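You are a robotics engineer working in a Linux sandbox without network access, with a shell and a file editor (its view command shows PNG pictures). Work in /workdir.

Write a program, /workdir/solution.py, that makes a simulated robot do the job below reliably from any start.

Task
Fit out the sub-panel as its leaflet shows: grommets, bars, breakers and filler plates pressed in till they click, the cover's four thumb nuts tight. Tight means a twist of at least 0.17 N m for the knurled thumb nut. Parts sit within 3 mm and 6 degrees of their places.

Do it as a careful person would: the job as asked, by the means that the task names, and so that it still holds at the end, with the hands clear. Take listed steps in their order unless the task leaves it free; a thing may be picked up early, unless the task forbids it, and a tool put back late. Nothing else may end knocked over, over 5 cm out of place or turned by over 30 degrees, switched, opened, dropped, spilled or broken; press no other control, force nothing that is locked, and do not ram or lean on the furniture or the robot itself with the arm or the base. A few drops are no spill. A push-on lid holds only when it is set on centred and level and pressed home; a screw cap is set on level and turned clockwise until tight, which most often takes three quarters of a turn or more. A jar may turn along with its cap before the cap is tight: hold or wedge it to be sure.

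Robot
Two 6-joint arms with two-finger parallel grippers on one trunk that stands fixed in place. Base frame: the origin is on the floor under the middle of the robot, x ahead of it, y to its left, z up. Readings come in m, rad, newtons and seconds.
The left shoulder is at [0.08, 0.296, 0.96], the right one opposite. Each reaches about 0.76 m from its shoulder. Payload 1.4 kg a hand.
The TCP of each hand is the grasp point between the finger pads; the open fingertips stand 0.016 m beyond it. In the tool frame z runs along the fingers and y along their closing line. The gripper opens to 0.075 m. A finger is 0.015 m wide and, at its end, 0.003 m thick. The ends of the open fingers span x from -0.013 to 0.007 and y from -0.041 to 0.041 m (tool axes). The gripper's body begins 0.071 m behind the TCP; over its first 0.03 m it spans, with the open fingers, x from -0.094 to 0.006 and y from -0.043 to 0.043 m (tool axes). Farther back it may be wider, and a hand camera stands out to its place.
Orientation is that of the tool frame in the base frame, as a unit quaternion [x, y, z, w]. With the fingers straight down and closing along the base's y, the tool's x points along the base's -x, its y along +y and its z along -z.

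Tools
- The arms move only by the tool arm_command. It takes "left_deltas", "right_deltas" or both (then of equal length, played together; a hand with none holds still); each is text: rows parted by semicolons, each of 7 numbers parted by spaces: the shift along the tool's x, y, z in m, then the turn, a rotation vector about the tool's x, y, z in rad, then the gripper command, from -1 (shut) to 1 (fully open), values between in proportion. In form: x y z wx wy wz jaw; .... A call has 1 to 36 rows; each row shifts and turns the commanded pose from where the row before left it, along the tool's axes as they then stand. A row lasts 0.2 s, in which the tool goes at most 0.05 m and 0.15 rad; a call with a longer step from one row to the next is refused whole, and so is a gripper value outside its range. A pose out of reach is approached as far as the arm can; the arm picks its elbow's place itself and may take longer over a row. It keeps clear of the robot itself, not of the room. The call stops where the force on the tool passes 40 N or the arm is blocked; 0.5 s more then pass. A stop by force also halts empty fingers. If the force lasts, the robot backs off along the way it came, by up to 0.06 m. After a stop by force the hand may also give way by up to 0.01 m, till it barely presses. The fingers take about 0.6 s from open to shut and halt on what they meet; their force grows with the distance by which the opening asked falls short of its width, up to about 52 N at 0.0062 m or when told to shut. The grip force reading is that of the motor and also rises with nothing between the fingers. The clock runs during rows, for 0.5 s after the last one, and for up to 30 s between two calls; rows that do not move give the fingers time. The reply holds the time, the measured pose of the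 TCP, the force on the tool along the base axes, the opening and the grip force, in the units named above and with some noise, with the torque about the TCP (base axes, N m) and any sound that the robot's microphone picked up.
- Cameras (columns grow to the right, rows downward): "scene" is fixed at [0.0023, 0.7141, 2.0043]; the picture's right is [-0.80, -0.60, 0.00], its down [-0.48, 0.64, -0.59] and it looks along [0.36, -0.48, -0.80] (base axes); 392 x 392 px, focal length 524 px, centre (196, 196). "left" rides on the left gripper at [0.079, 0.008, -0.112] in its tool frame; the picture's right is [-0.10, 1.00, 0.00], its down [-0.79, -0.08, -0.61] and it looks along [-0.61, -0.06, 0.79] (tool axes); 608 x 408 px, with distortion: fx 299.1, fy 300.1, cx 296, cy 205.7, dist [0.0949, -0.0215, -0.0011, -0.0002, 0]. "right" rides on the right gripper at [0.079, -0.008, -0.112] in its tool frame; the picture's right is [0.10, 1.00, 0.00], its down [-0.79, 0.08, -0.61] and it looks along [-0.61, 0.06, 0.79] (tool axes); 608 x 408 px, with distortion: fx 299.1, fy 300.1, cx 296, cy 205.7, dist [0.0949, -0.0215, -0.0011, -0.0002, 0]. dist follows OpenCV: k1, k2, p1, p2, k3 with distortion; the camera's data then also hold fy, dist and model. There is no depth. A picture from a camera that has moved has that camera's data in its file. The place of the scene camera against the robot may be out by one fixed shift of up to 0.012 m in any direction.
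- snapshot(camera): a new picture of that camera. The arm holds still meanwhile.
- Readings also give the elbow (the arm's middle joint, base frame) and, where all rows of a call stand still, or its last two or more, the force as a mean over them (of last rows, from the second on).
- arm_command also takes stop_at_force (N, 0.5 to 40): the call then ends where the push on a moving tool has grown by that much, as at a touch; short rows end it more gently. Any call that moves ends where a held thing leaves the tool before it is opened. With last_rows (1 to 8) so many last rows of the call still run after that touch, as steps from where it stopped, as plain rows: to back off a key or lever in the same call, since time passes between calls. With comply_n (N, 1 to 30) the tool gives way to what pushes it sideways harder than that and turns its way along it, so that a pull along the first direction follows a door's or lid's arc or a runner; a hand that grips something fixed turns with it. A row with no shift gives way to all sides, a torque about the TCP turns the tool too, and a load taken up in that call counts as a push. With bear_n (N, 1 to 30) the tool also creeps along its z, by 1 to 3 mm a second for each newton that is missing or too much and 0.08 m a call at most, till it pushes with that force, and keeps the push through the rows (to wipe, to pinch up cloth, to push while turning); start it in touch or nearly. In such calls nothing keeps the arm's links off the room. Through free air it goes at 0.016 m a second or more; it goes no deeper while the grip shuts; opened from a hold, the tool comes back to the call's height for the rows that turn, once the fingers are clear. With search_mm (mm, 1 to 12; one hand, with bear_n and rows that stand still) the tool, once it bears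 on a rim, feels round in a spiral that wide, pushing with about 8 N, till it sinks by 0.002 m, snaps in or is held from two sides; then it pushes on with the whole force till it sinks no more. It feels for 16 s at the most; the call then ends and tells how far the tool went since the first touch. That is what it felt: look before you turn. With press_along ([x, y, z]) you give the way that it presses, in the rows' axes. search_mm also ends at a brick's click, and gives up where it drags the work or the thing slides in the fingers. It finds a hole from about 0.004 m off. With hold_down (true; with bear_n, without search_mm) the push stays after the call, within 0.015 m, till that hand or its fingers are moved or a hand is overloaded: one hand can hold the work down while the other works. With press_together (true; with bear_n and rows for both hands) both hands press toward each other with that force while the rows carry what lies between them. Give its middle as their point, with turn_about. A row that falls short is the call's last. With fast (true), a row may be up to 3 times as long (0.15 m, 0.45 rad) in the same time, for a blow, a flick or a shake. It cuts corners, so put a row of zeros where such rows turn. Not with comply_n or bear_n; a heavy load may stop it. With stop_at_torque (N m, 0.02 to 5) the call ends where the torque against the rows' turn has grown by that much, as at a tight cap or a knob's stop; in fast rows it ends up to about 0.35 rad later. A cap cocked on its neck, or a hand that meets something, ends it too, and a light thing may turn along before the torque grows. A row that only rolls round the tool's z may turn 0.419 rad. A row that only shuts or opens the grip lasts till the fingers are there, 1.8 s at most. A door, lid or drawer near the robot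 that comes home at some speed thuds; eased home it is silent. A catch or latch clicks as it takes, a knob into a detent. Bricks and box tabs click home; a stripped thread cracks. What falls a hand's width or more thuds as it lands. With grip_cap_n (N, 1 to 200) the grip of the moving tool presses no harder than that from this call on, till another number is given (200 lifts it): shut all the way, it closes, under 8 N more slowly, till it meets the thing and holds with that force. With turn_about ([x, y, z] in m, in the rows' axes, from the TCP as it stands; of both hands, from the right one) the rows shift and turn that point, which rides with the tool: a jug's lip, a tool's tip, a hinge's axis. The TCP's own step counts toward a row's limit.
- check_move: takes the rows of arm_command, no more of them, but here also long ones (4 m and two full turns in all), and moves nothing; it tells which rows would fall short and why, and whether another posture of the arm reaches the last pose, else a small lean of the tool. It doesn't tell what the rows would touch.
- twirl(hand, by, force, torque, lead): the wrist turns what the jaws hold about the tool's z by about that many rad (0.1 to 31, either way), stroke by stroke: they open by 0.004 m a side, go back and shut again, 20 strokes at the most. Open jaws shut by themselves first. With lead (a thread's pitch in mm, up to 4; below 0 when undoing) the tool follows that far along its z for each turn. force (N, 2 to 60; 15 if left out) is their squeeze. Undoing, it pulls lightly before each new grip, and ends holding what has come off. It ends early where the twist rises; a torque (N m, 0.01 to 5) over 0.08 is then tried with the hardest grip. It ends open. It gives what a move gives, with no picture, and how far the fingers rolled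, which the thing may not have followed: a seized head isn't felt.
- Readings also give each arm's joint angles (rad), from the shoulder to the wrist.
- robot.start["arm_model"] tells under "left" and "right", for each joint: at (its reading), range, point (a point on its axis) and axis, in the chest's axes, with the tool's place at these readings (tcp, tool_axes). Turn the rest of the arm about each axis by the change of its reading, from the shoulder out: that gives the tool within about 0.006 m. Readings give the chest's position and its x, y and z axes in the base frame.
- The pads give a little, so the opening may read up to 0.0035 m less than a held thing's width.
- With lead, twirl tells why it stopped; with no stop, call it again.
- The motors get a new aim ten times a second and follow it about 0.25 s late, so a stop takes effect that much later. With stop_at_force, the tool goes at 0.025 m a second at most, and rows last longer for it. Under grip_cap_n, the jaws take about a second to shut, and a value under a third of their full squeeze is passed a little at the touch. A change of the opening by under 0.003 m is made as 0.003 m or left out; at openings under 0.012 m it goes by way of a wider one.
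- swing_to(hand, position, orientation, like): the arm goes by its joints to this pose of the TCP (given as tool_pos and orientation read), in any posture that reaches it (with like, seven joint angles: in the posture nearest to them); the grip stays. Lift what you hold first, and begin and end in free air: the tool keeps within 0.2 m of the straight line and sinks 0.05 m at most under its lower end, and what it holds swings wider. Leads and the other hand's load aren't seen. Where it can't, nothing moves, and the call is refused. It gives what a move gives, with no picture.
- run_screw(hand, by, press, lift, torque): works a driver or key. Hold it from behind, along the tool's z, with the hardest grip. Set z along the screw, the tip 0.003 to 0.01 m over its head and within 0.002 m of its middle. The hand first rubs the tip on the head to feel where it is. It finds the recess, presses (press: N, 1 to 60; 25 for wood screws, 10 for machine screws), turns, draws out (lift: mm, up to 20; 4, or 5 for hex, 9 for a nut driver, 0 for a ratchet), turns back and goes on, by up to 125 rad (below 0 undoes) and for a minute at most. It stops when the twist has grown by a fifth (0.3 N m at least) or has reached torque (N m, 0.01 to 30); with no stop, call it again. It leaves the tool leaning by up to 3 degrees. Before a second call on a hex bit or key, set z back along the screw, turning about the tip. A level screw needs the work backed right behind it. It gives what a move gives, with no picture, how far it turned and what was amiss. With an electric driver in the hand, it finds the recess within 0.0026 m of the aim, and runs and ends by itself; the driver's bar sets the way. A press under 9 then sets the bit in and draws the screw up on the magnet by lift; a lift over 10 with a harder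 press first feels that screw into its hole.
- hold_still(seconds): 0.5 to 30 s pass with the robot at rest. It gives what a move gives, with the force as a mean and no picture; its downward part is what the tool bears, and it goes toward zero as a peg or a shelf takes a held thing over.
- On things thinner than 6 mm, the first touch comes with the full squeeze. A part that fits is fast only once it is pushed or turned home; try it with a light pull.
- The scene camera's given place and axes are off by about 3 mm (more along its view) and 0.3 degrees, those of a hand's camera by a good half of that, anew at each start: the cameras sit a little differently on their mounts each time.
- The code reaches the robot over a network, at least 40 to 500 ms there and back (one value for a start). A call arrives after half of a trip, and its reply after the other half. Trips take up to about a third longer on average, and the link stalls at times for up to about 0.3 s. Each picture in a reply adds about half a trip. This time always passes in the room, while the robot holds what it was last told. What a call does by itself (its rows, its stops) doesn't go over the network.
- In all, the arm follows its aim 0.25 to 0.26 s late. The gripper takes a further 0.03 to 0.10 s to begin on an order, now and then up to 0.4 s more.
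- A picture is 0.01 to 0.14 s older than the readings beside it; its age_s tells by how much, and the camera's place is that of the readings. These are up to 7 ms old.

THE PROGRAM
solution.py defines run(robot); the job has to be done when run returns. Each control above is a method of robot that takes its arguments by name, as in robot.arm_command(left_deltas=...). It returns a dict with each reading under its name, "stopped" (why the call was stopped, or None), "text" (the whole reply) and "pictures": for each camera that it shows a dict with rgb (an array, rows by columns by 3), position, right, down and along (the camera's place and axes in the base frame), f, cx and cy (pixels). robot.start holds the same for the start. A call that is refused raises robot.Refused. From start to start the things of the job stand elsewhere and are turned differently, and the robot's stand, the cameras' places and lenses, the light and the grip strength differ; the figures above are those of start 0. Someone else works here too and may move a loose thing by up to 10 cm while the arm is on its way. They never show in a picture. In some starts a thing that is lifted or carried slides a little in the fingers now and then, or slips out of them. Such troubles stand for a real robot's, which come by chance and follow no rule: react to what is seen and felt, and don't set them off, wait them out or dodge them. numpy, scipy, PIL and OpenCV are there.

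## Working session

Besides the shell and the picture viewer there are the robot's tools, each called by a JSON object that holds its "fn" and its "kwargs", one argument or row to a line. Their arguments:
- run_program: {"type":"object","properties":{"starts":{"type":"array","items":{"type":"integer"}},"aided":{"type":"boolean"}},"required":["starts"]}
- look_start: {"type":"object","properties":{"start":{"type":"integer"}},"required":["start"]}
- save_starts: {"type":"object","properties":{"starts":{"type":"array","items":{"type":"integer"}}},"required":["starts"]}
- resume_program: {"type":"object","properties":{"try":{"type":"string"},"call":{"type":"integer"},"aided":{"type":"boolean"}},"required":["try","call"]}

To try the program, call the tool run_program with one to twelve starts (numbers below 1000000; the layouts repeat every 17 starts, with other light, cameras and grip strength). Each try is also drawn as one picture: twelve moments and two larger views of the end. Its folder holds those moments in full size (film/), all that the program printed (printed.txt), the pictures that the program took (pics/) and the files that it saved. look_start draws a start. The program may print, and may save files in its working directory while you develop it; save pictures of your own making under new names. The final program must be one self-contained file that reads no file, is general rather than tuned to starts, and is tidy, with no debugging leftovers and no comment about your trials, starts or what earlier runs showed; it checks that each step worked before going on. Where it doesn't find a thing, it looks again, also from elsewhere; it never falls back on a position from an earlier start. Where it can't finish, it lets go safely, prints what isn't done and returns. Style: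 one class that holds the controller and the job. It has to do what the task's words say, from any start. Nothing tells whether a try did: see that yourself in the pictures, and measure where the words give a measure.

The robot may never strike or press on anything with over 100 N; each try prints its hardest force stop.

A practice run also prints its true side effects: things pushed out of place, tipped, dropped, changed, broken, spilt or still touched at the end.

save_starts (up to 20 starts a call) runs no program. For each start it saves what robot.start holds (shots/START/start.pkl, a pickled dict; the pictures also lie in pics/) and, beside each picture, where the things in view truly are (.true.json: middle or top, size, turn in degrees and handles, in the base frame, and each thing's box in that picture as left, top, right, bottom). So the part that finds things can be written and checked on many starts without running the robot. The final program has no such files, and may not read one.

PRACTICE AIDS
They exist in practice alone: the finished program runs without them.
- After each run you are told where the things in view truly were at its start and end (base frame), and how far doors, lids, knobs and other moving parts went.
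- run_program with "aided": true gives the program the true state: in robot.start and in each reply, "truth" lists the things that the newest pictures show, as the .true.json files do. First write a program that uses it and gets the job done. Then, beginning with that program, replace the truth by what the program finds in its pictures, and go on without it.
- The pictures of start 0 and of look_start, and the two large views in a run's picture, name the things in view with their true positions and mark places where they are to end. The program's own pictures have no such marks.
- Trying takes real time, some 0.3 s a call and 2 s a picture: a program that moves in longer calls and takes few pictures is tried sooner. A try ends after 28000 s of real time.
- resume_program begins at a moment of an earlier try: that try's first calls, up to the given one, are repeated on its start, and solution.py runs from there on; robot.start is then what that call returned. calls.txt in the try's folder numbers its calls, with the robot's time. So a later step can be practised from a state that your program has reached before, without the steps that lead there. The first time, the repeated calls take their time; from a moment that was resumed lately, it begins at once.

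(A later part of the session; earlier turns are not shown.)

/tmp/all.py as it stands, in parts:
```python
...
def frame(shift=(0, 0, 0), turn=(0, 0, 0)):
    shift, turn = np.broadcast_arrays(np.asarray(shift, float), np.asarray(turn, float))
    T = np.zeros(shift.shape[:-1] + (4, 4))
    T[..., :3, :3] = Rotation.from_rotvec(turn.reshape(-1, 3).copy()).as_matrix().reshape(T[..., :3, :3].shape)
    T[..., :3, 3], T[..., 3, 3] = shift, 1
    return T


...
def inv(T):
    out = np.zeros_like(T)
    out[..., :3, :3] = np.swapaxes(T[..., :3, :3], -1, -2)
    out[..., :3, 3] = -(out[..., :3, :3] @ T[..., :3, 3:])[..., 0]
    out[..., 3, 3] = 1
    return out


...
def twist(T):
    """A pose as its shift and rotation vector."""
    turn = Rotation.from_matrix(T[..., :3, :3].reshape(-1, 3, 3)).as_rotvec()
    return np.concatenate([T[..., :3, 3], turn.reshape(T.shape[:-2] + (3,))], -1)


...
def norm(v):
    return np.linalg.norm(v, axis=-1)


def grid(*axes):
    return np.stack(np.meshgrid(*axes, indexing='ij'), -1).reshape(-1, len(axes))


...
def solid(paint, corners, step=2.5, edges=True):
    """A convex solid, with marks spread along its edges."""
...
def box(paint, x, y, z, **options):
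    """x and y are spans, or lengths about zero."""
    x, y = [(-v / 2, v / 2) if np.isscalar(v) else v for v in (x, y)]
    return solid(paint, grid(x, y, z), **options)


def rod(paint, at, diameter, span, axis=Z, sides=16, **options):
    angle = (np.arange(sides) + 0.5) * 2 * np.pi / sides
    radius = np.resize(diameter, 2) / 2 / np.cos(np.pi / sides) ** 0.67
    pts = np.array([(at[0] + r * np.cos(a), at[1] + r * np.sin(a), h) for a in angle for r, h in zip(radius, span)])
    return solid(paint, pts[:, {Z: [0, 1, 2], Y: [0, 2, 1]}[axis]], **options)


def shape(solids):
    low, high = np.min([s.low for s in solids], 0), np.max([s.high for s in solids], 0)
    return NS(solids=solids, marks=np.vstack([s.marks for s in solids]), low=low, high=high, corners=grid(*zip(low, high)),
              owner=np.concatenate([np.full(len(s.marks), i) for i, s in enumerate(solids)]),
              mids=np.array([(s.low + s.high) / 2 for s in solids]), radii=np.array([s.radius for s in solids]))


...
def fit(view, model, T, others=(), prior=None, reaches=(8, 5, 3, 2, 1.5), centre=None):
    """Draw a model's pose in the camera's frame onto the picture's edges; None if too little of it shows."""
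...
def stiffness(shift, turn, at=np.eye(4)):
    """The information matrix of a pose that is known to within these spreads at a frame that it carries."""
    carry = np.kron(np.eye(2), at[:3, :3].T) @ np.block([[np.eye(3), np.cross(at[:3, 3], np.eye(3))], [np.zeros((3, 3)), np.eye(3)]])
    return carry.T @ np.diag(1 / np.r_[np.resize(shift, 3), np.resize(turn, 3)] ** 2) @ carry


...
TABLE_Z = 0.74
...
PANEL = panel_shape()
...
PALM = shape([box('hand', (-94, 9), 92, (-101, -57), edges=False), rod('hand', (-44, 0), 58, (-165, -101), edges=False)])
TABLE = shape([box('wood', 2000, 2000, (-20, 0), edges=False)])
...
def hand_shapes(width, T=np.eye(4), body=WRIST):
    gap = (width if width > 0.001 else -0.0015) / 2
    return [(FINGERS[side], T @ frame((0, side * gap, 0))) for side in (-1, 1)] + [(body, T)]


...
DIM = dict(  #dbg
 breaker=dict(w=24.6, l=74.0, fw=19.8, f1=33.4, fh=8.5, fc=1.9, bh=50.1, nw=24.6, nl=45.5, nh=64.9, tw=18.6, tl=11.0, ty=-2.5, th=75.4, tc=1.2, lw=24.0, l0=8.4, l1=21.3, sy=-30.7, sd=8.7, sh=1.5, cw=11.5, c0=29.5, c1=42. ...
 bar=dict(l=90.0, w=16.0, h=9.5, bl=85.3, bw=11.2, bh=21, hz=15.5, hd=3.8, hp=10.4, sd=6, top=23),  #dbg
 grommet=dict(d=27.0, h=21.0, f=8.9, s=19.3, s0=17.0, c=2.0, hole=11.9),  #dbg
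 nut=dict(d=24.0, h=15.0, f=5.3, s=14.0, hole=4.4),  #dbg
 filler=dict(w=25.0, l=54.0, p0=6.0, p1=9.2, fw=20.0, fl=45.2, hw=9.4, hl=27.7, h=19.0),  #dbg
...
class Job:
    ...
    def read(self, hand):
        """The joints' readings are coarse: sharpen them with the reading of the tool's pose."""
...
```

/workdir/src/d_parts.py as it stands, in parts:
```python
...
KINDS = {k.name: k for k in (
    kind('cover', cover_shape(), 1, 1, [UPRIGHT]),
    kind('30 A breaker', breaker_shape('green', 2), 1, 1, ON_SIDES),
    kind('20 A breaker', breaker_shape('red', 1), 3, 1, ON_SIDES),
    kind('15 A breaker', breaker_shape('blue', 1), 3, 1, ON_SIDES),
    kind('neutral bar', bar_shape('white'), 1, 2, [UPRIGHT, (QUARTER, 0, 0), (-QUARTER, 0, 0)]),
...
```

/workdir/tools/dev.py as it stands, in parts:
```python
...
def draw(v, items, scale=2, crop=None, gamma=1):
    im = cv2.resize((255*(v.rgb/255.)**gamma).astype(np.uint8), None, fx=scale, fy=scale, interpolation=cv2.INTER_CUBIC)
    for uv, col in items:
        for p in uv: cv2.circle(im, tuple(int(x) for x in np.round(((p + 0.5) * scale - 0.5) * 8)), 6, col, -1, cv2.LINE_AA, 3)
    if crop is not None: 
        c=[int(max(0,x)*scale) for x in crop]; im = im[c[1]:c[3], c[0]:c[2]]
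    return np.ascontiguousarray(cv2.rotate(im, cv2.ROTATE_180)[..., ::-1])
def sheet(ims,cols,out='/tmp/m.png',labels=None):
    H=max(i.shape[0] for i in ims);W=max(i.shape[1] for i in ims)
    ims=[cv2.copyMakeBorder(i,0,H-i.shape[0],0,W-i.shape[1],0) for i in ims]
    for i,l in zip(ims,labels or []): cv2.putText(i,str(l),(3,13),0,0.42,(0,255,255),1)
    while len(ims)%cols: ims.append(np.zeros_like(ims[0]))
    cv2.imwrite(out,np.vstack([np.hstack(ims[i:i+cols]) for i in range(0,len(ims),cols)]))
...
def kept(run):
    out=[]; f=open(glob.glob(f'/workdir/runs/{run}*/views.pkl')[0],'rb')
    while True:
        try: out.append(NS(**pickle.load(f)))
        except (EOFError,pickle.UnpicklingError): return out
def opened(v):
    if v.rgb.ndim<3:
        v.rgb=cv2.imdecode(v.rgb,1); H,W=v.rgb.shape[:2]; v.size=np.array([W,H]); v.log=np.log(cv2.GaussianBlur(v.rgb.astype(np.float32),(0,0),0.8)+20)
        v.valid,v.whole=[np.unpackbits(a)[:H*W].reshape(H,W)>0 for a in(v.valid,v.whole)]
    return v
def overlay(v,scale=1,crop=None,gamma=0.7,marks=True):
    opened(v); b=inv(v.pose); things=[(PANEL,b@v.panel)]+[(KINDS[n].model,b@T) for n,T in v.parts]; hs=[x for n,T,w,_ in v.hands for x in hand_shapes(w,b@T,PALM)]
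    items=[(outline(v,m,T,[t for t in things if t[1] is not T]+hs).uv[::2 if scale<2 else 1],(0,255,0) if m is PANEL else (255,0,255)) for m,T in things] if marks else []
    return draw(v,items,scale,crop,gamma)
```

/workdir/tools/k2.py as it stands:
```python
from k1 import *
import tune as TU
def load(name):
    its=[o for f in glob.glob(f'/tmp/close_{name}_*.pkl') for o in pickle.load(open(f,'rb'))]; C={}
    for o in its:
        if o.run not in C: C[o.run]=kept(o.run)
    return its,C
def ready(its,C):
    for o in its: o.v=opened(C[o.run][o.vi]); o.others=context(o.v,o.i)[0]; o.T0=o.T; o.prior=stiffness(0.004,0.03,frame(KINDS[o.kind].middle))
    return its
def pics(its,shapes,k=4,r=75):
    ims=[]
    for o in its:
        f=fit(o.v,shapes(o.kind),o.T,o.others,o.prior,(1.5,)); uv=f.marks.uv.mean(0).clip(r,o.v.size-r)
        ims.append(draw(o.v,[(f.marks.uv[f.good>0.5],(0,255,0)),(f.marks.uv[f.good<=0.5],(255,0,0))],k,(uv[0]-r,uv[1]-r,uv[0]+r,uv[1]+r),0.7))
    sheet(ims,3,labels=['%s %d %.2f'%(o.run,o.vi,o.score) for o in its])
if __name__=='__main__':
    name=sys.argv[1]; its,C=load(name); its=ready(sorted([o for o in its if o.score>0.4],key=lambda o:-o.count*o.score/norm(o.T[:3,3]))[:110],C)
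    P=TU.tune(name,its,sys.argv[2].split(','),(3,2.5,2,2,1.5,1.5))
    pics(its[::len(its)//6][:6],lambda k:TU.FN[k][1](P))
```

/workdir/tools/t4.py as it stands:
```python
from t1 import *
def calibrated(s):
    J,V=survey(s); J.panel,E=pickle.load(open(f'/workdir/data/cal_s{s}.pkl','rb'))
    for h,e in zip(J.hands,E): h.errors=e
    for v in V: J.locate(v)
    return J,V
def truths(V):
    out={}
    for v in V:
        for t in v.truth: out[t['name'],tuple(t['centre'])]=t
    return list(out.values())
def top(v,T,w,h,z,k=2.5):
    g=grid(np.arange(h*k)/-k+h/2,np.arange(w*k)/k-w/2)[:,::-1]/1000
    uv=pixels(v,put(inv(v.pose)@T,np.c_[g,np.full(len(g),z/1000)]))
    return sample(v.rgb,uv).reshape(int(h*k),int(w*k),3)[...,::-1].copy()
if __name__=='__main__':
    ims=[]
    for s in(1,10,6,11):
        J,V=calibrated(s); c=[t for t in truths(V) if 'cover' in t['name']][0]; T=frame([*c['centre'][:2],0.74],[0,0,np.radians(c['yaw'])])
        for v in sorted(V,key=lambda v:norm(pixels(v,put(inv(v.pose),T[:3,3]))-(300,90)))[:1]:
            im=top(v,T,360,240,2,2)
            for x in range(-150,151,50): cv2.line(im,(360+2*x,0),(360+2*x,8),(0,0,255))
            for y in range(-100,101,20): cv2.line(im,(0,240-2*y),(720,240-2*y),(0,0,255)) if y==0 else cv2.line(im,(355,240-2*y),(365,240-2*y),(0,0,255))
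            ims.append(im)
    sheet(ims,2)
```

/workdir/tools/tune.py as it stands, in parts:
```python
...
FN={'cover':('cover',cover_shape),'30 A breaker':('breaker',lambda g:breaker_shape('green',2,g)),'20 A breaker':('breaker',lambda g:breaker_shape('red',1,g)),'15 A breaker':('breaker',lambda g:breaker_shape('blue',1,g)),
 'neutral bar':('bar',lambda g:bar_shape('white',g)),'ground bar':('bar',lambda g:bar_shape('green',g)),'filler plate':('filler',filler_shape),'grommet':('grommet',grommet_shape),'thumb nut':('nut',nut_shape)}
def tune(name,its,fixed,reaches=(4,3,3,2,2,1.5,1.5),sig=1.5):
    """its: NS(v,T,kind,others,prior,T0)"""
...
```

View /tmp/m.png

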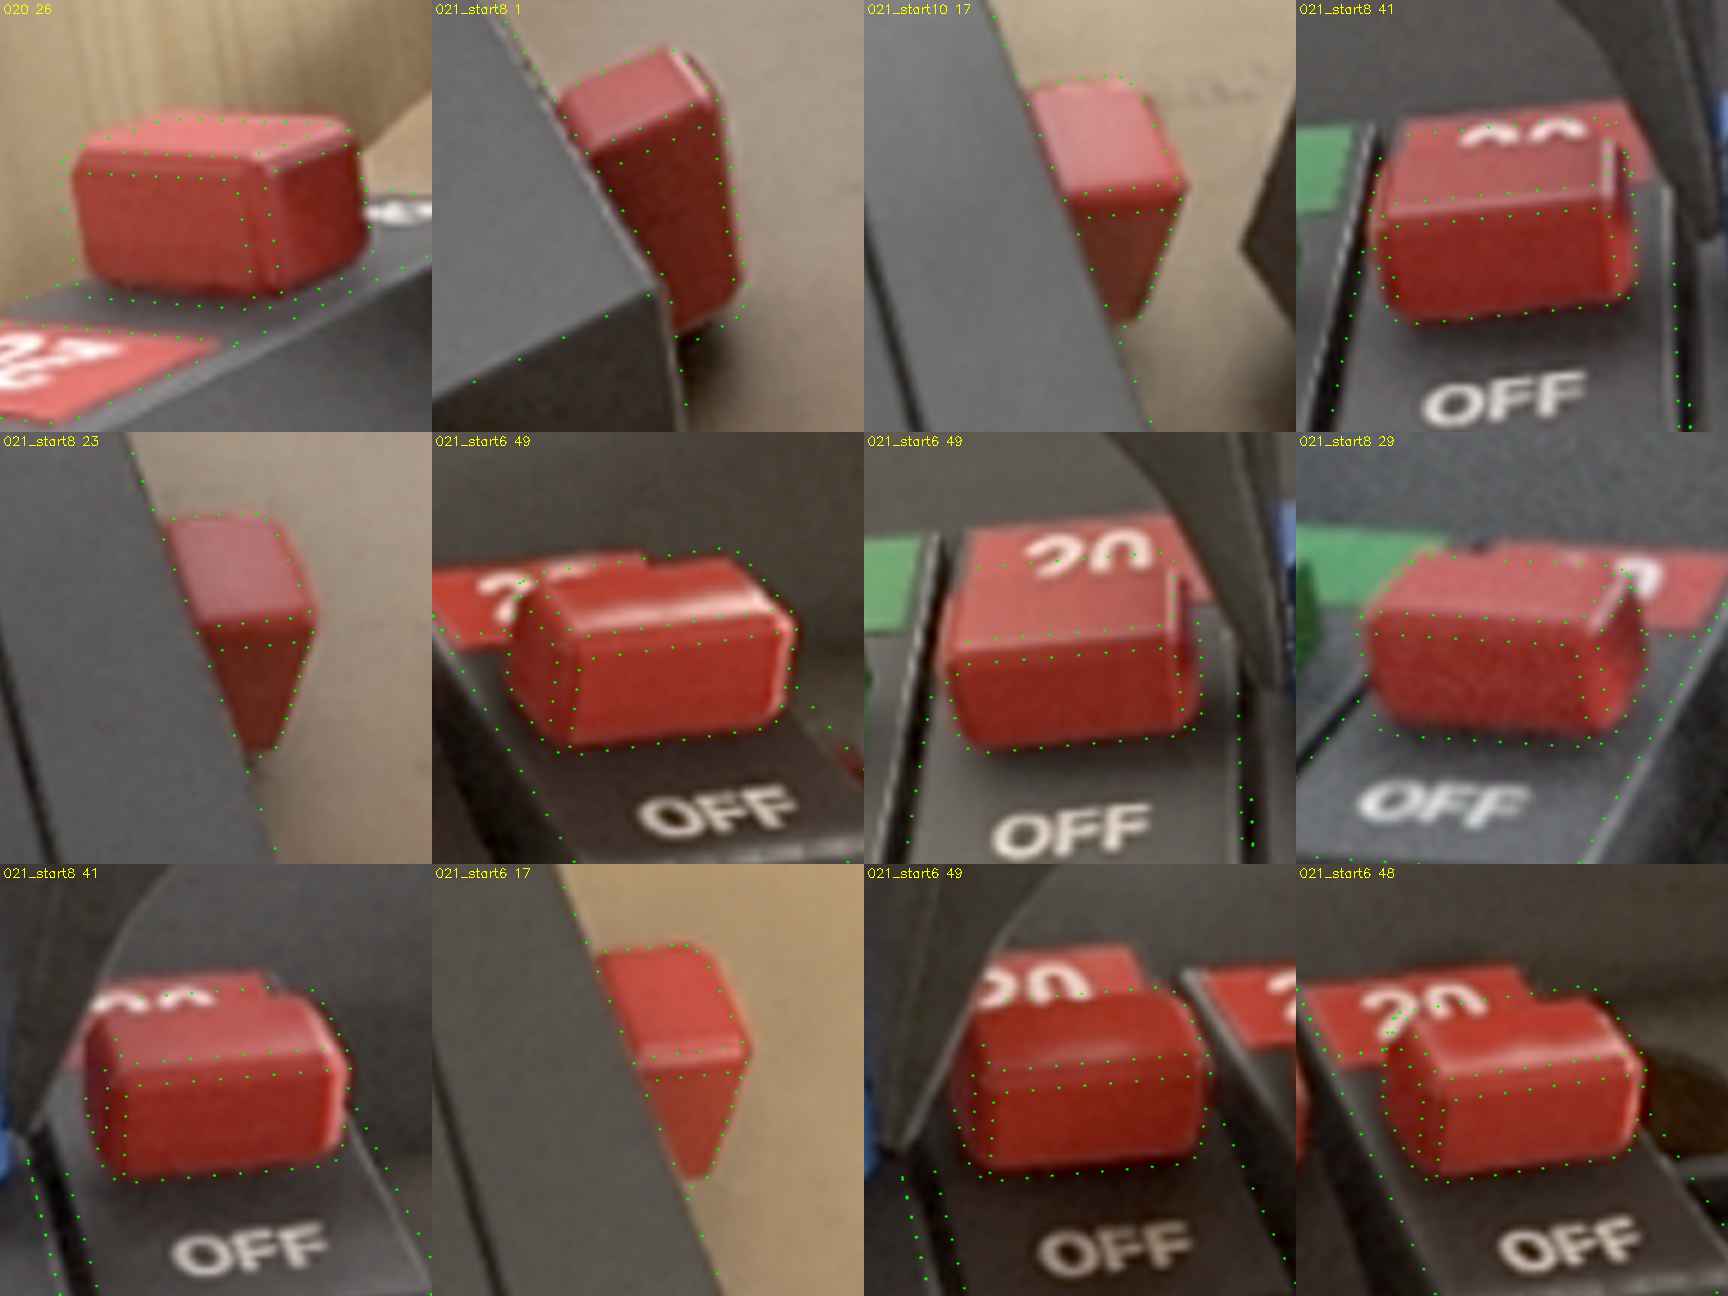

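```bash
cd /workdir; export OMP_NUM_THREADS=1 OPENBLAS_NUM_THREADS=1
python3 - <<'E'
import re
s=open('src/d_parts.py').read()
s=re.sub(r' breaker=dict\(.*?\),  #dbg',' breaker=dict(w=24.5, l=74.0, fw=19.9, f1=33.6, fh=8.5, fc=2.0, bh=50.0, nw=24.5, nl=45.8, nh=65.0, tw=18.4, tl=10.4, ty=-2.5, th=75.0, tc=0.9, lw=24.0, l0=8.5, l1=21.3, sy=-30.7, sd=8.7, sh=1.3, cw=11.5, c0=29.6, c1=42.3, extra=26.3),  #dbg',s,count=1)
open('src/d_parts.py','w').write(s)
E
cd tools; grep -h "panel " ../runs/021_start*/log.txt | awk '{print $4,$5}' | sort | awk '{a[NR]=$0} END{print NR, a[1],"|",a[int(NR/2)],"|",a[NR]}'; cat > /tmp/z.py <<'E'
import sys; sys.path.insert(0,'/workdir/tools')
from k1 import *
ims=[]
for run,tag,n in (('020','near',0),('021_start6','near',0),('020','left',1),('020','hover',2)):
    V=[v for v in kept(run) if v.tag==tag]; v=opened(V[n]); b=inv(v.pose)
    others=[(KINDS[n].model,b@T) for n,T in v.parts]+[x for n,T,w,_ in v.hands for x in hand_shapes(w,b@T,PALM)]
    f=fit(v,PANEL,b@v.panel,others); print(f.score,f.count)
    ims.append(draw(v,[(f.marks.uv[f.good>0.5],(0,255,0)),(f.marks.uv[f.good<=0.5],(255,0,0))],1.6,(0,0,608,330),0.6))
sheet(ims,2)
E
python3 /tmp/z.py
```

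```text
90 0.53 284 | 0.62 720 | 0.72 674
0.5040768615030208 456
0.6906697770955537 408
0.5539700624052355 418
0.5501327146828628 648
```

View /tmp/m.png

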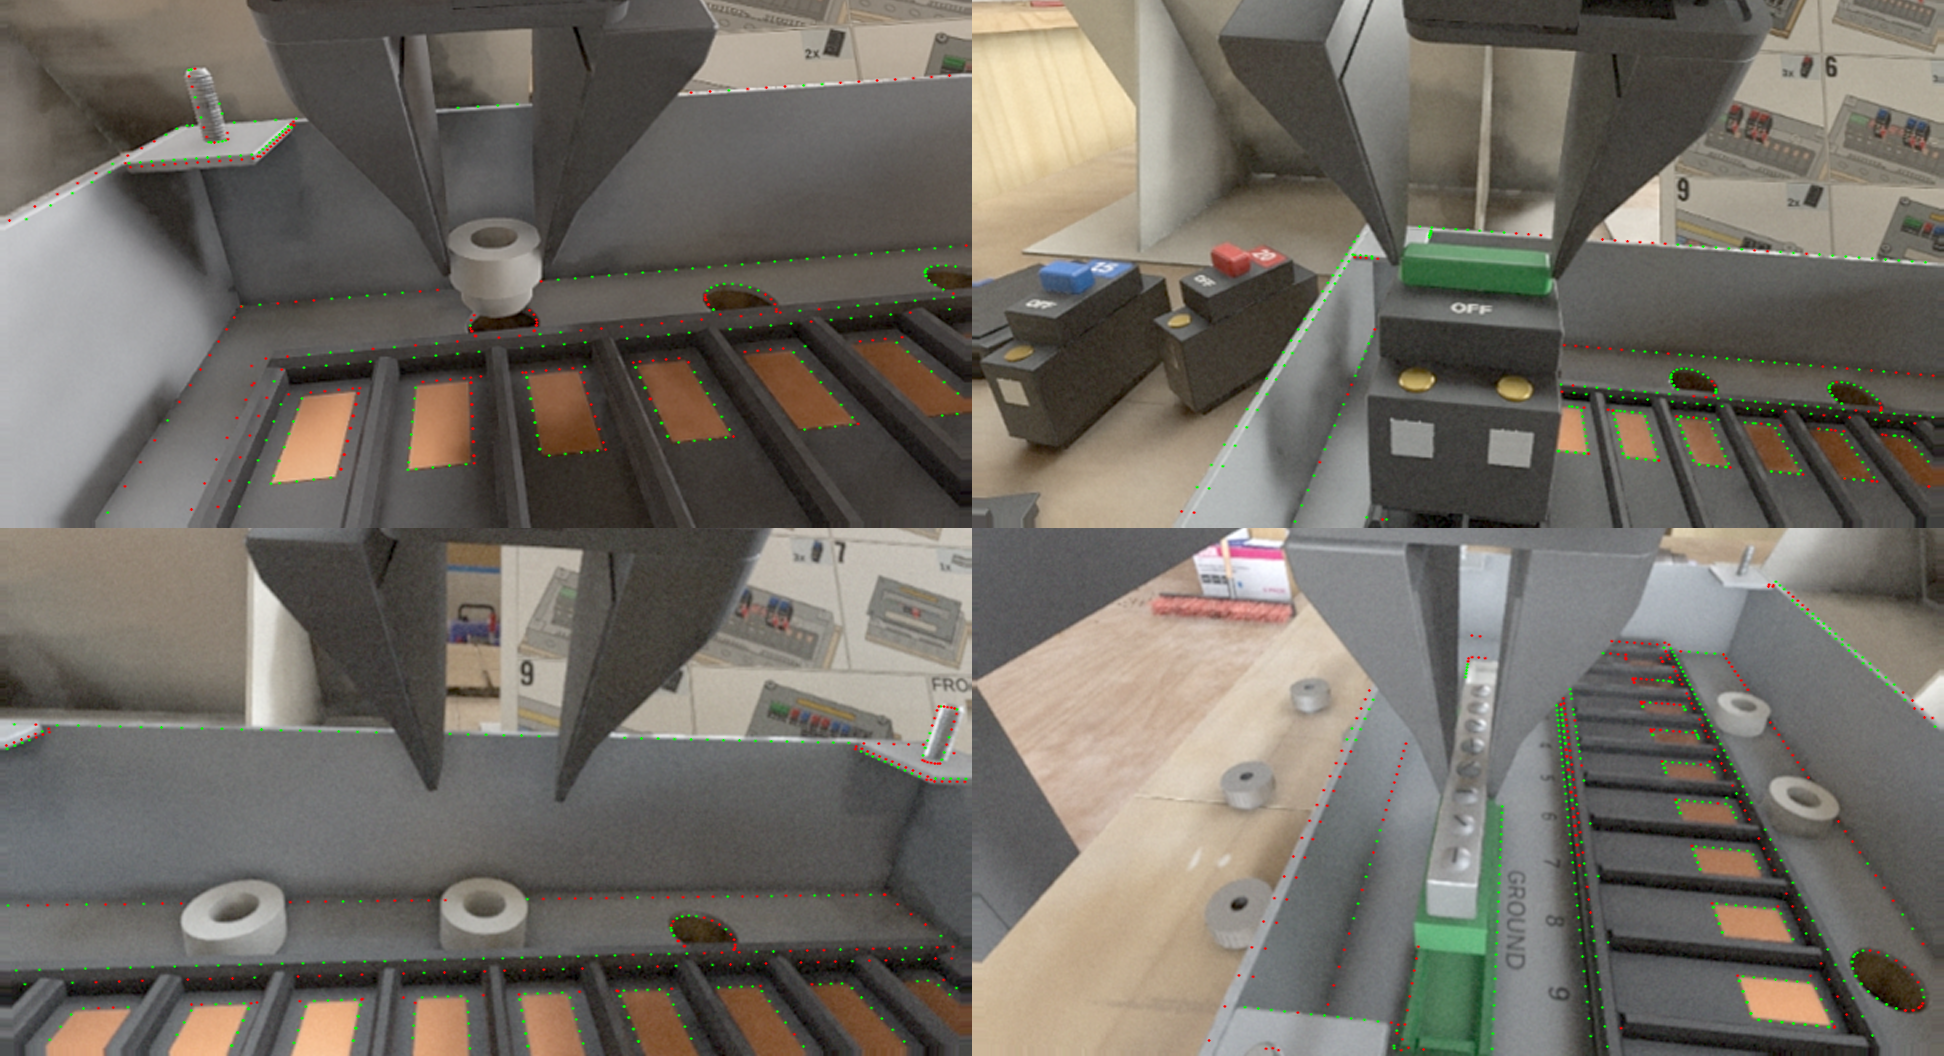

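```bash
cd /workdir/tools; export OMP_NUM_THREADS=1 OPENBLAS_NUM_THREADS=1; grep -h "relaxed" ../runs/021_start{8,6}/log.txt | cut -c1-70 | awk 'NR%3==1' | head; cat > /tmp/z.py <<'E'
import sys; sys.path.insert(0,'/workdir/tools')
from k1 import *
V=kept('020'); W=kept('021_start6'); U=kept('021_start10')
g=lambda V,tag,n:[v for v in V if v.tag==tag][n]
ims=[overlay(g(V,'near',0),3,(250,0,550,200),0.45,False),overlay(g(V,'left',2),3,(100,0,400,200),0.5,False),overlay(g(W,'left',0),3,(100,0,400,200),0.5,False),overlay(g(U,'hover',0),3,(100,0,400,200),0.5,False)]
sheet(ims,2)
E
python3 /tmp/z.py
```

```text
[78 138]    relaxed [ 0.6  3.2 -1.2] [ 0.7 -0.1  0.1] F [-0.2  0.  -3.
[169 311]    relaxed [-1.4 -5.3  8.7] [-0.6  0.5 -0.3] F [ 2.6 -1.2  0
[212 377]    relaxed [-1.  -0.4  1.8] [-1.1  0.1  0.8] F [-2.4  1.1 -0
[92 137]    relaxed [-1.1  0.4  0.6] [-0.3 -0.1  0. ] F [-0.1 -1.5  0.
[243 349]    relaxed [-0.1 -0.5 11.8] [0.2 0.1 0.2] F [ 2.7  3.2 -0.1]
[283 394]    relaxed [-0.9  1.7 10.8] [-0.4  0.2  0.2] F [1.  0.4 0.2]
[325 439]    relaxed [-1.3 -1.2 11.3] [-0.2  0.1 -0.2] F [0.5 0.4 0. ]
[396 525]    relaxed [-1.3 -1.1 61.2] [-0.1  0.2  0.1] F [ 1.3 -0.5 -0
[457 594]    relaxed [-1.1  0.   2.8] [-0.2  0.1  0.1] F [ 1.  -0.9 -0
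```

View /tmp/m.png

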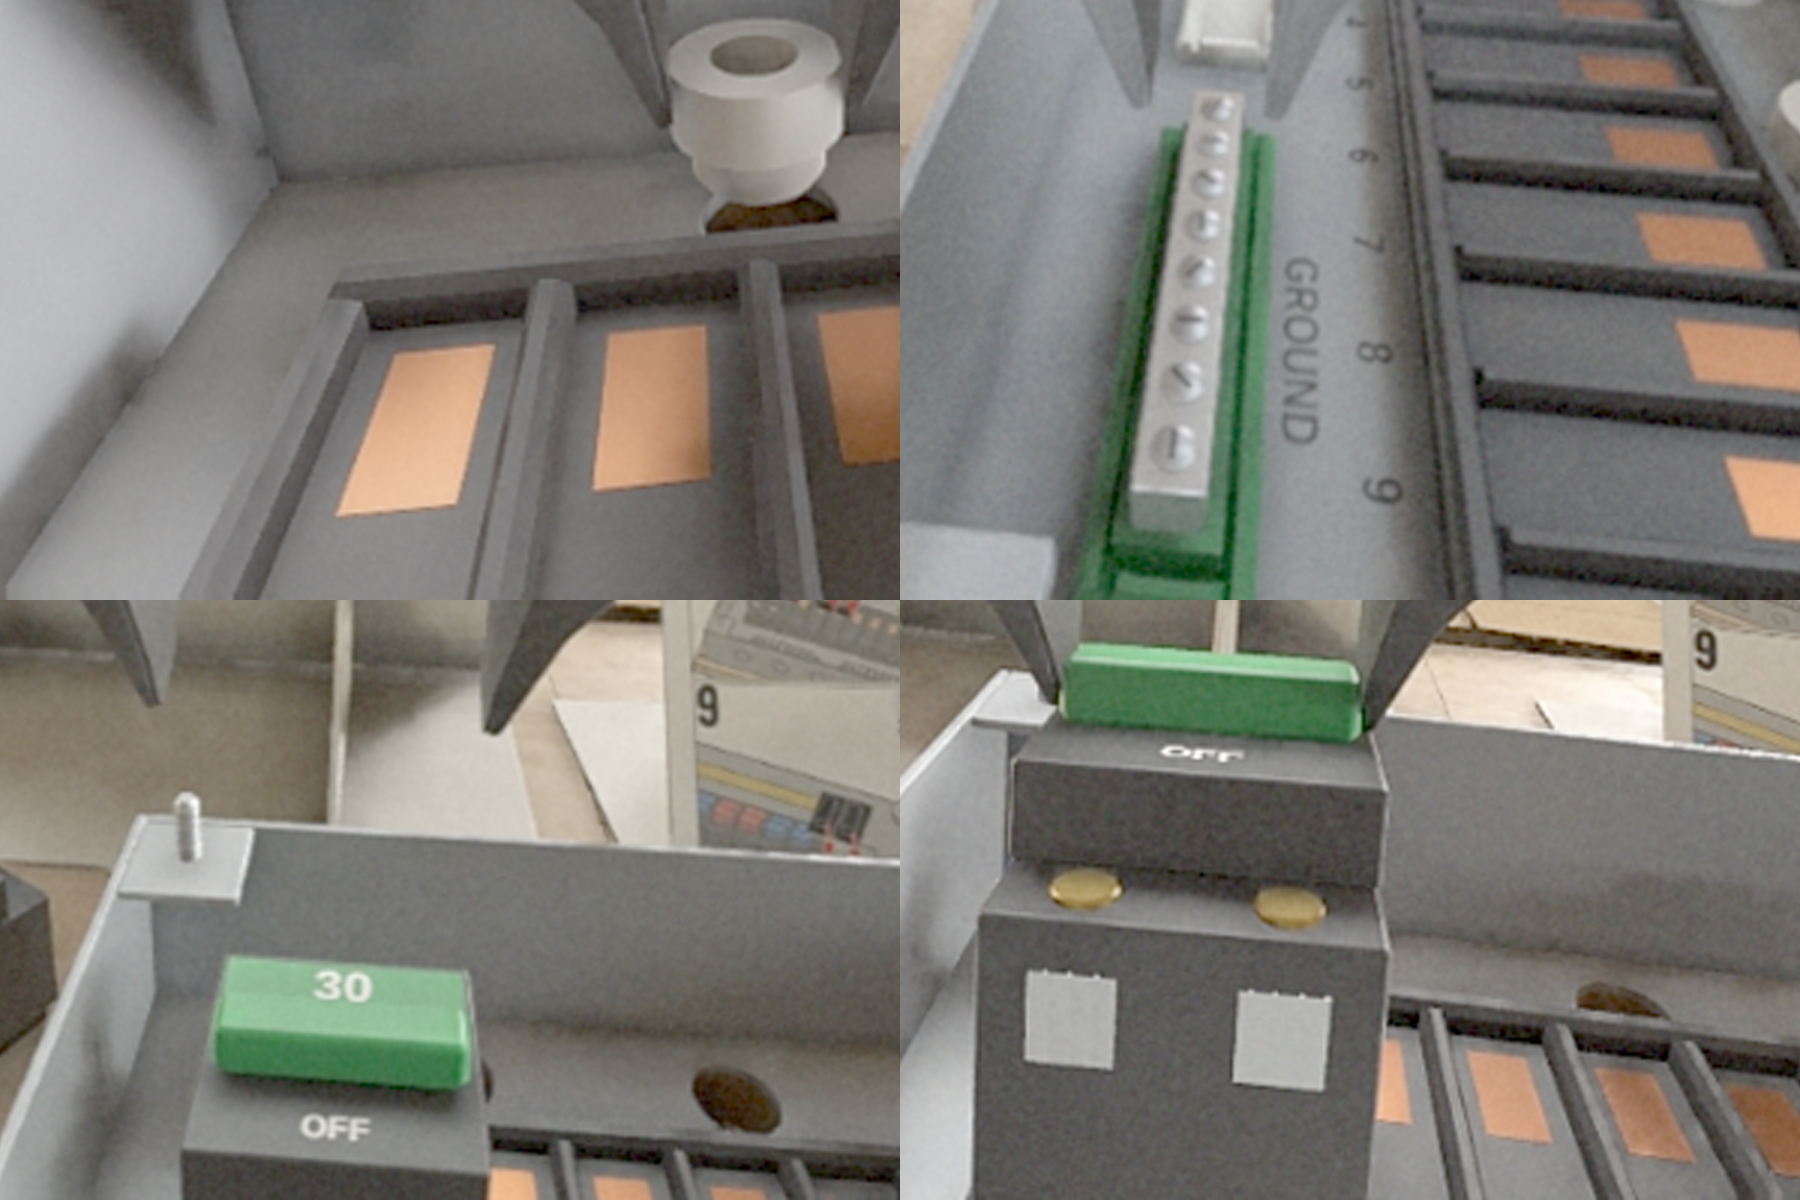

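```bash
cd /workdir; export OMP_NUM_THREADS=1 OPENBLAS_NUM_THREADS=1; cat tools/t1.py | head -20; cat tools/t5.py | head -12
cat > /tmp/panel_new.py <<'E'
def panel_shape(g=None):
    """x runs to the right, y to the back, z up from the panel's floor."""
    g = NS(**(g or DIM['panel']))
    def ridge(axis, at, half, span):
        pts = [(at + s * w, t, z) for s in (-1, 1) for t in span for w, z in ((half, g.sz), (half, g.rz), (g.rt, g.rh))]
        return np.array(pts)[:, [axis, 1 - axis, 2]]
    solids = [box('steel', 2 * g.w, 2 * g.d, (-g.fl, 0), step=8), box('board', 2 * g.bw, 2 * g.bd, (-g.ph, -g.fl), step=8),
              box('black', 2 * g.rx, (g.sy - g.ry, g.sy + g.ry), (0, g.sz), step=5)]
    for s, paint in ((-1, 'white'), (1, 'green')):
        solids += [box('steel', (s * (g.w - g.wall), s * g.w), 2 * g.d, (0, g.h), step=6),
                   box('steel', 2 * g.w, (s * (g.d - g.wall), s * g.d), (0, g.h), step=6),
                   solid('black', ridge(Y, g.sy + s * g.qy, g.qw, (-g.qx, g.qx)), step=6),
                   box(paint, (s * g.ax - g.al, s * g.ax + g.al), (g.ay - g.aw, g.ay + g.aw), (0, g.ah), step=4)]
    for x, y in grid((-1, 1), (-1, 1)):
        solids += [box('steel', (x * g.ex, x * g.w), (y * g.ey, y * g.d), (g.h - g.et, g.h), step=3),
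                   rod('metal', (x * g.tx, y * g.ty), g.td, (g.h, g.h + g.th), sides=12)]
    solids += [rod('hole', (k * g.hx, g.hy), g.hd, (0, 0.1), sides=24) for k in (-1, 0, 1)]
    for k in range(-5, 6):
        x = k * g.pitch
        solids.append(solid('black', ridge(X, x, g.rw, (g.sy - g.qy, g.sy + g.qy)), edges=abs(k) == 5, step=6))
        if k < 5:
            solids.append(box('copper', (x + (g.pitch - g.cw) / 2, x + (g.pitch + g.cw) / 2), (g.c0, g.c1), (g.sz, g.sz + 0.1), step=3))
    return shape(solids)
E
cat > tools/k3.py <<'E'
from k2 import *
import t5
exec(open('/tmp/panel_new.py').read())
DIM['panel']=dict(w=165.0,d=105.0,h=62.2,wall=2.9,fl=2.5,bw=180.5,bd=118.3,ph=21,rx=135,sy=15.4,ry=38,sz=10.6,rz=15.5,rh=18,rt=0.8,qy=35.5,qw=2.4,qx=134,rw=2.6,ax=65.2,al=49.7,ay=-64.1,aw=12.7,ah=8,ex=132,ey=72,et=3,tx=147.2,ty=87.2,td=4.9,th=18.2,hx=75.2,hy=81.2,hd=20.5,pitch=26.25,cw=13,c0=24.4,c1=47.7)
TU.DIM['panel']=DIM['panel']; TU.FN['panel']=('panel',panel_shape)
its=[]
for run in ('020','021_start6','021_start8','021_start10'):
    last=np.eye(4)
    for vi,v in enumerate(kept(run)):
        b=inv(v.pose); C=b@v.panel
        if norm(twist(inv(last)@C)*(1,1,1,.1,.1,.1))<0.02: continue
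        last=C; opened(v); others=[(TABLE,b@frame((0,0,TABLE_Z-0.012)))]+[(KINDS[n].model,b@T) for n,T in v.parts]+[x for n,T,w,_ in v.hands for x in hand_shapes(w,b@T,PALM)]
        f=fit(v,PANEL,C,others)
        if f and f.score>0.42 and f.count>250: its.append(NS(v=v,T=f.T,T0=f.T,kind='panel',others=others,prior=stiffness(0.02,0.1),run=run,vi=vi))
print(len(its))
for s in (0,2,6,9,11,13):
    J,V=t5.calibrated(s)
    for v in V:
        f=fit(v,PANEL,inv(v.pose)@J.panel)
        if f and f.score>0.5 and f.count>600: its.append(NS(v=v,T=f.T,T0=f.T,kind='panel',others=[(TABLE,inv(v.pose)@frame((0,0,TABLE_Z-0.012)))],prior=stiffness(0.02,0.1),run=str(s),vi=0))
print(len(its))
P=TU.tune('panel',its,['w','rt'],(5,4,3,3,2,2,1.5,1.5),sig=2.0)
sh=panel_shape(P); ims=[]
for o in [its[i] for i in (1,8,len(its)//3,len(its)-3)]:
    f=fit(o.v,sh,o.T,o.others); ims.append(draw(o.v,[(f.marks.uv[f.good>0.5],(0,255,0)),(f.marks.uv[f.good<=0.5],(255,0,0))],1.6,(0,0,608,330),0.6))
sheet(ims,2); pickle.dump(P,open('/tmp/panelP.pkl','wb'))
E
cd tools; timeout 560 python3 -u k3.py
```

```text
from dev import *
def survey(s):
    st,log,mv=pickle.load(open(f'/workdir/data/s{s}/log.pkl','rb')); J=Job(NS(start=st)); V=[]
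    for h in J.hands:
        v=J.view_of(h,st['pictures'][h.name]); J.fit_mount(v)
    for r in log:
        if r['cam']=='scene': continue
        J.reading=r['last']; h=J.hands[r['cam']=='right']; J.read(h); v=J.view_of(h,r['pictures'][h.name]); v.truth=r['truth']; V.append(v)
    return J,V
if __name__=='__main__':
  print(len(PANEL_DOTS))
  for s in range(int(sys.argv[1]),17,2):
    t=time.time(); J,V=survey(s); out=''
    for v in V:
        f=J.spot_panel(v)
        out+=' %d'%(f.score*100) if f else ' -'
        if f:
            if J.panel is None: J.panel=v.pose@f.T
            J.sight_panel(v,f); v.f_=f
    if J.panel is None: print(s,'none'); continue
from t4 import *
NAMES={'panel cover':'cover','cable grommet':'grommet','thirty amp breaker':'30 A breaker','twenty amp breaker':'20 A breaker','fifteen amp breaker':'15 A breaker','knurled thumb nut':'thumb nut'}
def tkind(t): return KINDS[NAMES.get(t['name'],t['name'])]
if __name__=='__main__':
  items=[]
  for s in range(int(sys.argv[1]),17,2):
    J,V=calibrated(s); TR=truths(V)
    for v in V: v.suits=rate_paints(v); explain(v,[(TABLE,frame((0,0,TABLE_Z))),(PANEL,J.panel)])
    for t in TR:
        k=tkind(t); rests=[0] if t['tilt']<20 else range(1,len(k.rests))
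        for i,v in enumerate(V):
            c=put(inv(v.pose),np.array(t['centre'])); uv=pixels(v,c)
55
104
panel 104 score [0.54 0.64 0.72]
   panel=dict(w=165.0, d=105.4, h=61.1, wall=3.2, fl=3.3, bw=180.4, bd=118.7, ph=21.5, rx=135.4, sy=16.3, ry=38.7, sz=9.9, rz=14.2, rh=15.7, rt=0.8, qy=36.3, qw=1.1, qx=132.9, rw=2.7, ax=65.2, al=49.7, ay=-63.9, aw=12.7, ah=7.5, ex=130.9, ey=72.2, et=0.3, tx=147.2, ty=87.5, td=4.7, th=18.4, hx=75.0, hy=80.8, hd=20.4, pitch=26.2, cw=12.8, c0=24.4, c1=47.4)
   sd fl:0.17 ph:0.26 qx:0.24 ah:0.18
```

View /tmp/m.png

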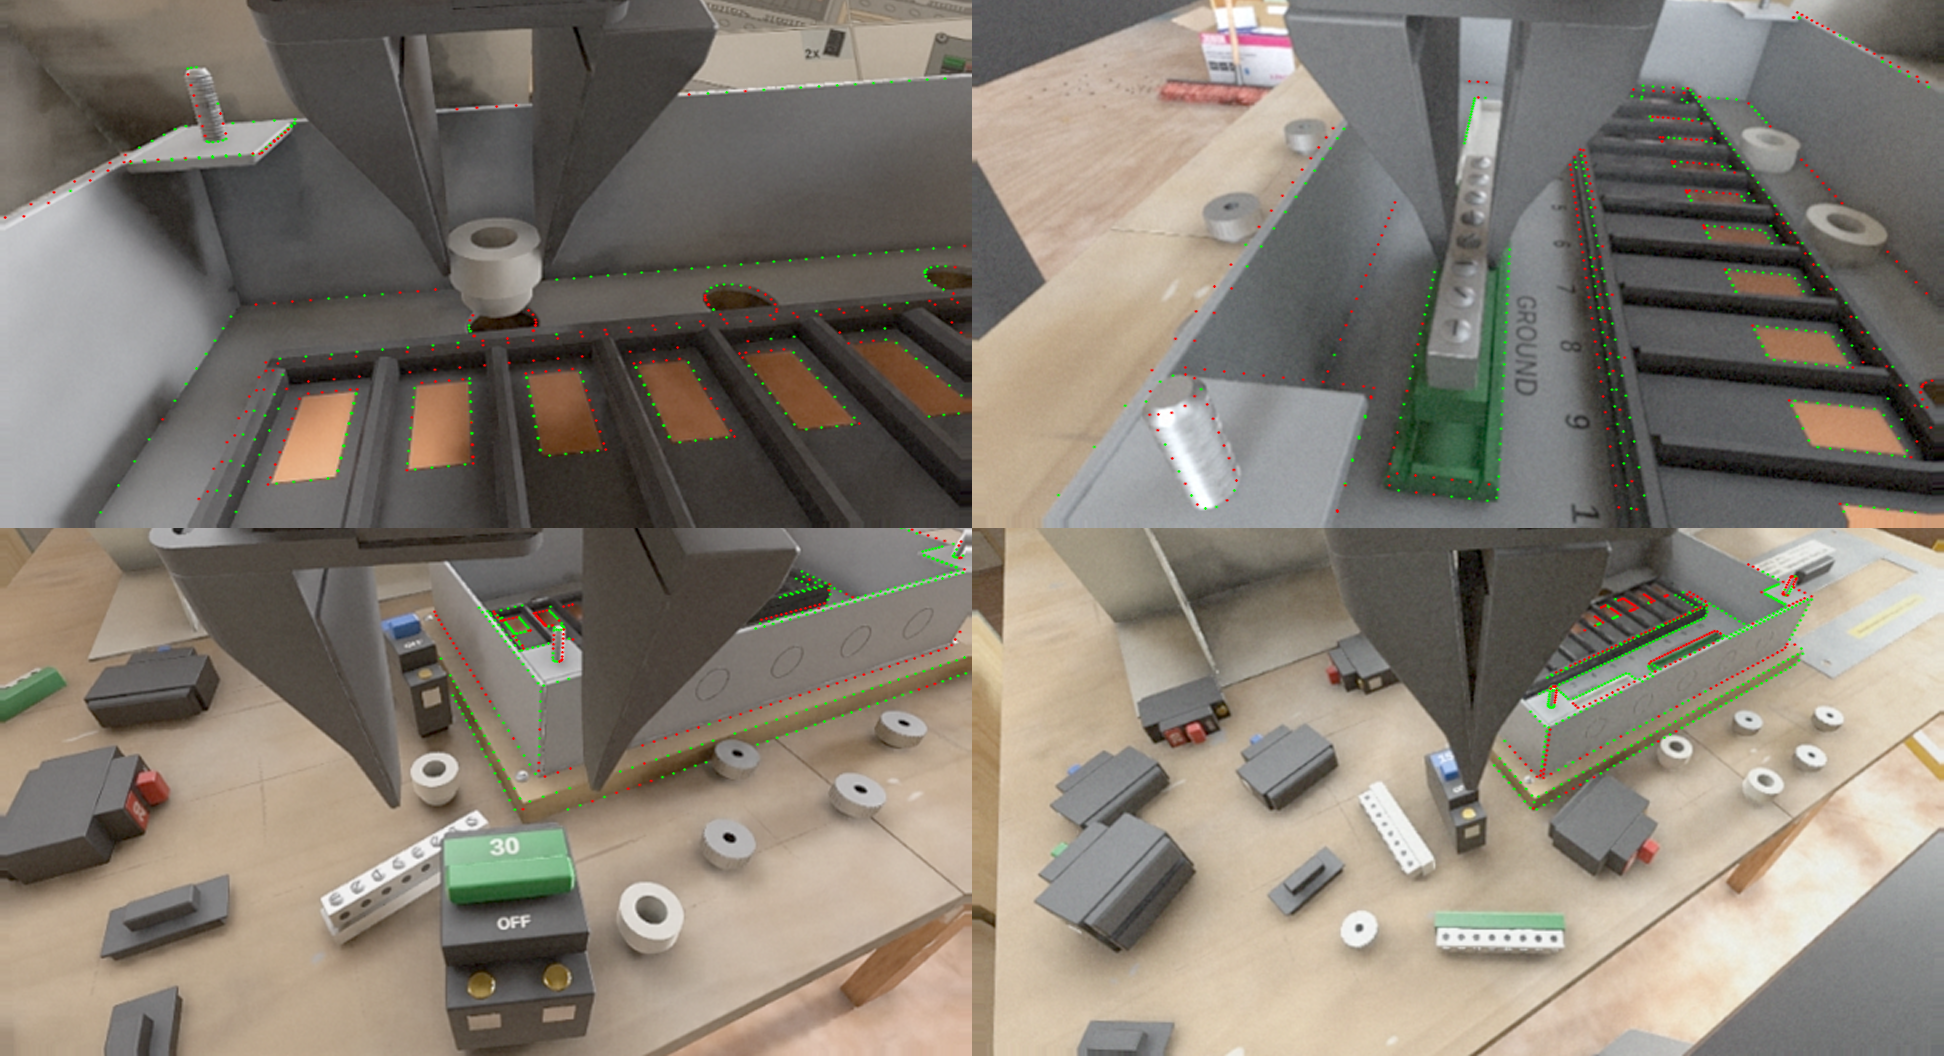

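```bash
cd /workdir; export OMP_NUM_THREADS=1 OPENBLAS_NUM_THREADS=1
sed -i "s/(g.sy - g.ry, g.sy + g.ry), (0, g.sz)/(g.r0, g.r1), (0, g.sz)/" /tmp/panel_new.py
python3 - <<'E'
import re
s=open('/workdir/tools/k3.py').read()
s=re.sub(r"DIM\['panel'\]=dict\(.*?\)\n","DIM['panel']=dict(w=165.0,d=105.0,h=61,wall=3,fl=4,bw=180.3,bd=118.5,ph=22,rx=134,sy=16,r0=-24,r1=54,sz=10,rz=14.5,rh=17,rt=0.8,qy=36,qw=2.4,qx=133,rw=2.7,ax=65,al=49.7,ay=-64,aw=12.7,ah=7.5,ex=131,ey=72,et=3,tx=147,ty=87,td=5,th=18,hx=75,hy=81,hd=20.4,pitch=26.2,cw=13,c0=24.4,c1=47.4)\n",s,count=1)
s=s.replace("['w','rt'],(5,4,3,3,2,2,1.5,1.5),sig=2.0","['w','d','rt','et','qw','wall'],(3,2.5,2,2,1.5,1.5),sig=1.0").replace("(1,8,len(its)//3,len(its)-3)","(2,9,len(its)//4,len(its)//2-9)")
open('/workdir/tools/k3.py','w').write(s)
E
cd tools; timeout 560 python3 -u k3.py
```

```text
55
104
panel 104 score [0.52 0.61 0.68]
   panel=dict(w=165.0, d=105.0, h=61.4, wall=3.0, fl=3.5, bw=180.1, bd=118.4, ph=21.7, rx=135.0, sy=16.5, r0=-22.7, r1=54.1, sz=10.0, rz=13.6, rh=15.6, rt=0.8, qy=36.1, qw=2.4, qx=132.7, rw=2.6, ax=65.0, al=49.6, ay=-63.8, aw=12.7, ah=7.7, ex=131.3, ey=72.1, et=3.0, tx=146.9, ty=87.2, td=5.1, th=18.2, hx=74.9, hy=80.5, hd=20.4, pitch=26.2, cw=12.8, c0=24.1, c1=47.1)
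   sd fl:0.16 ph:0.23 r1:0.43 qx:0.20 ah:0.17
```

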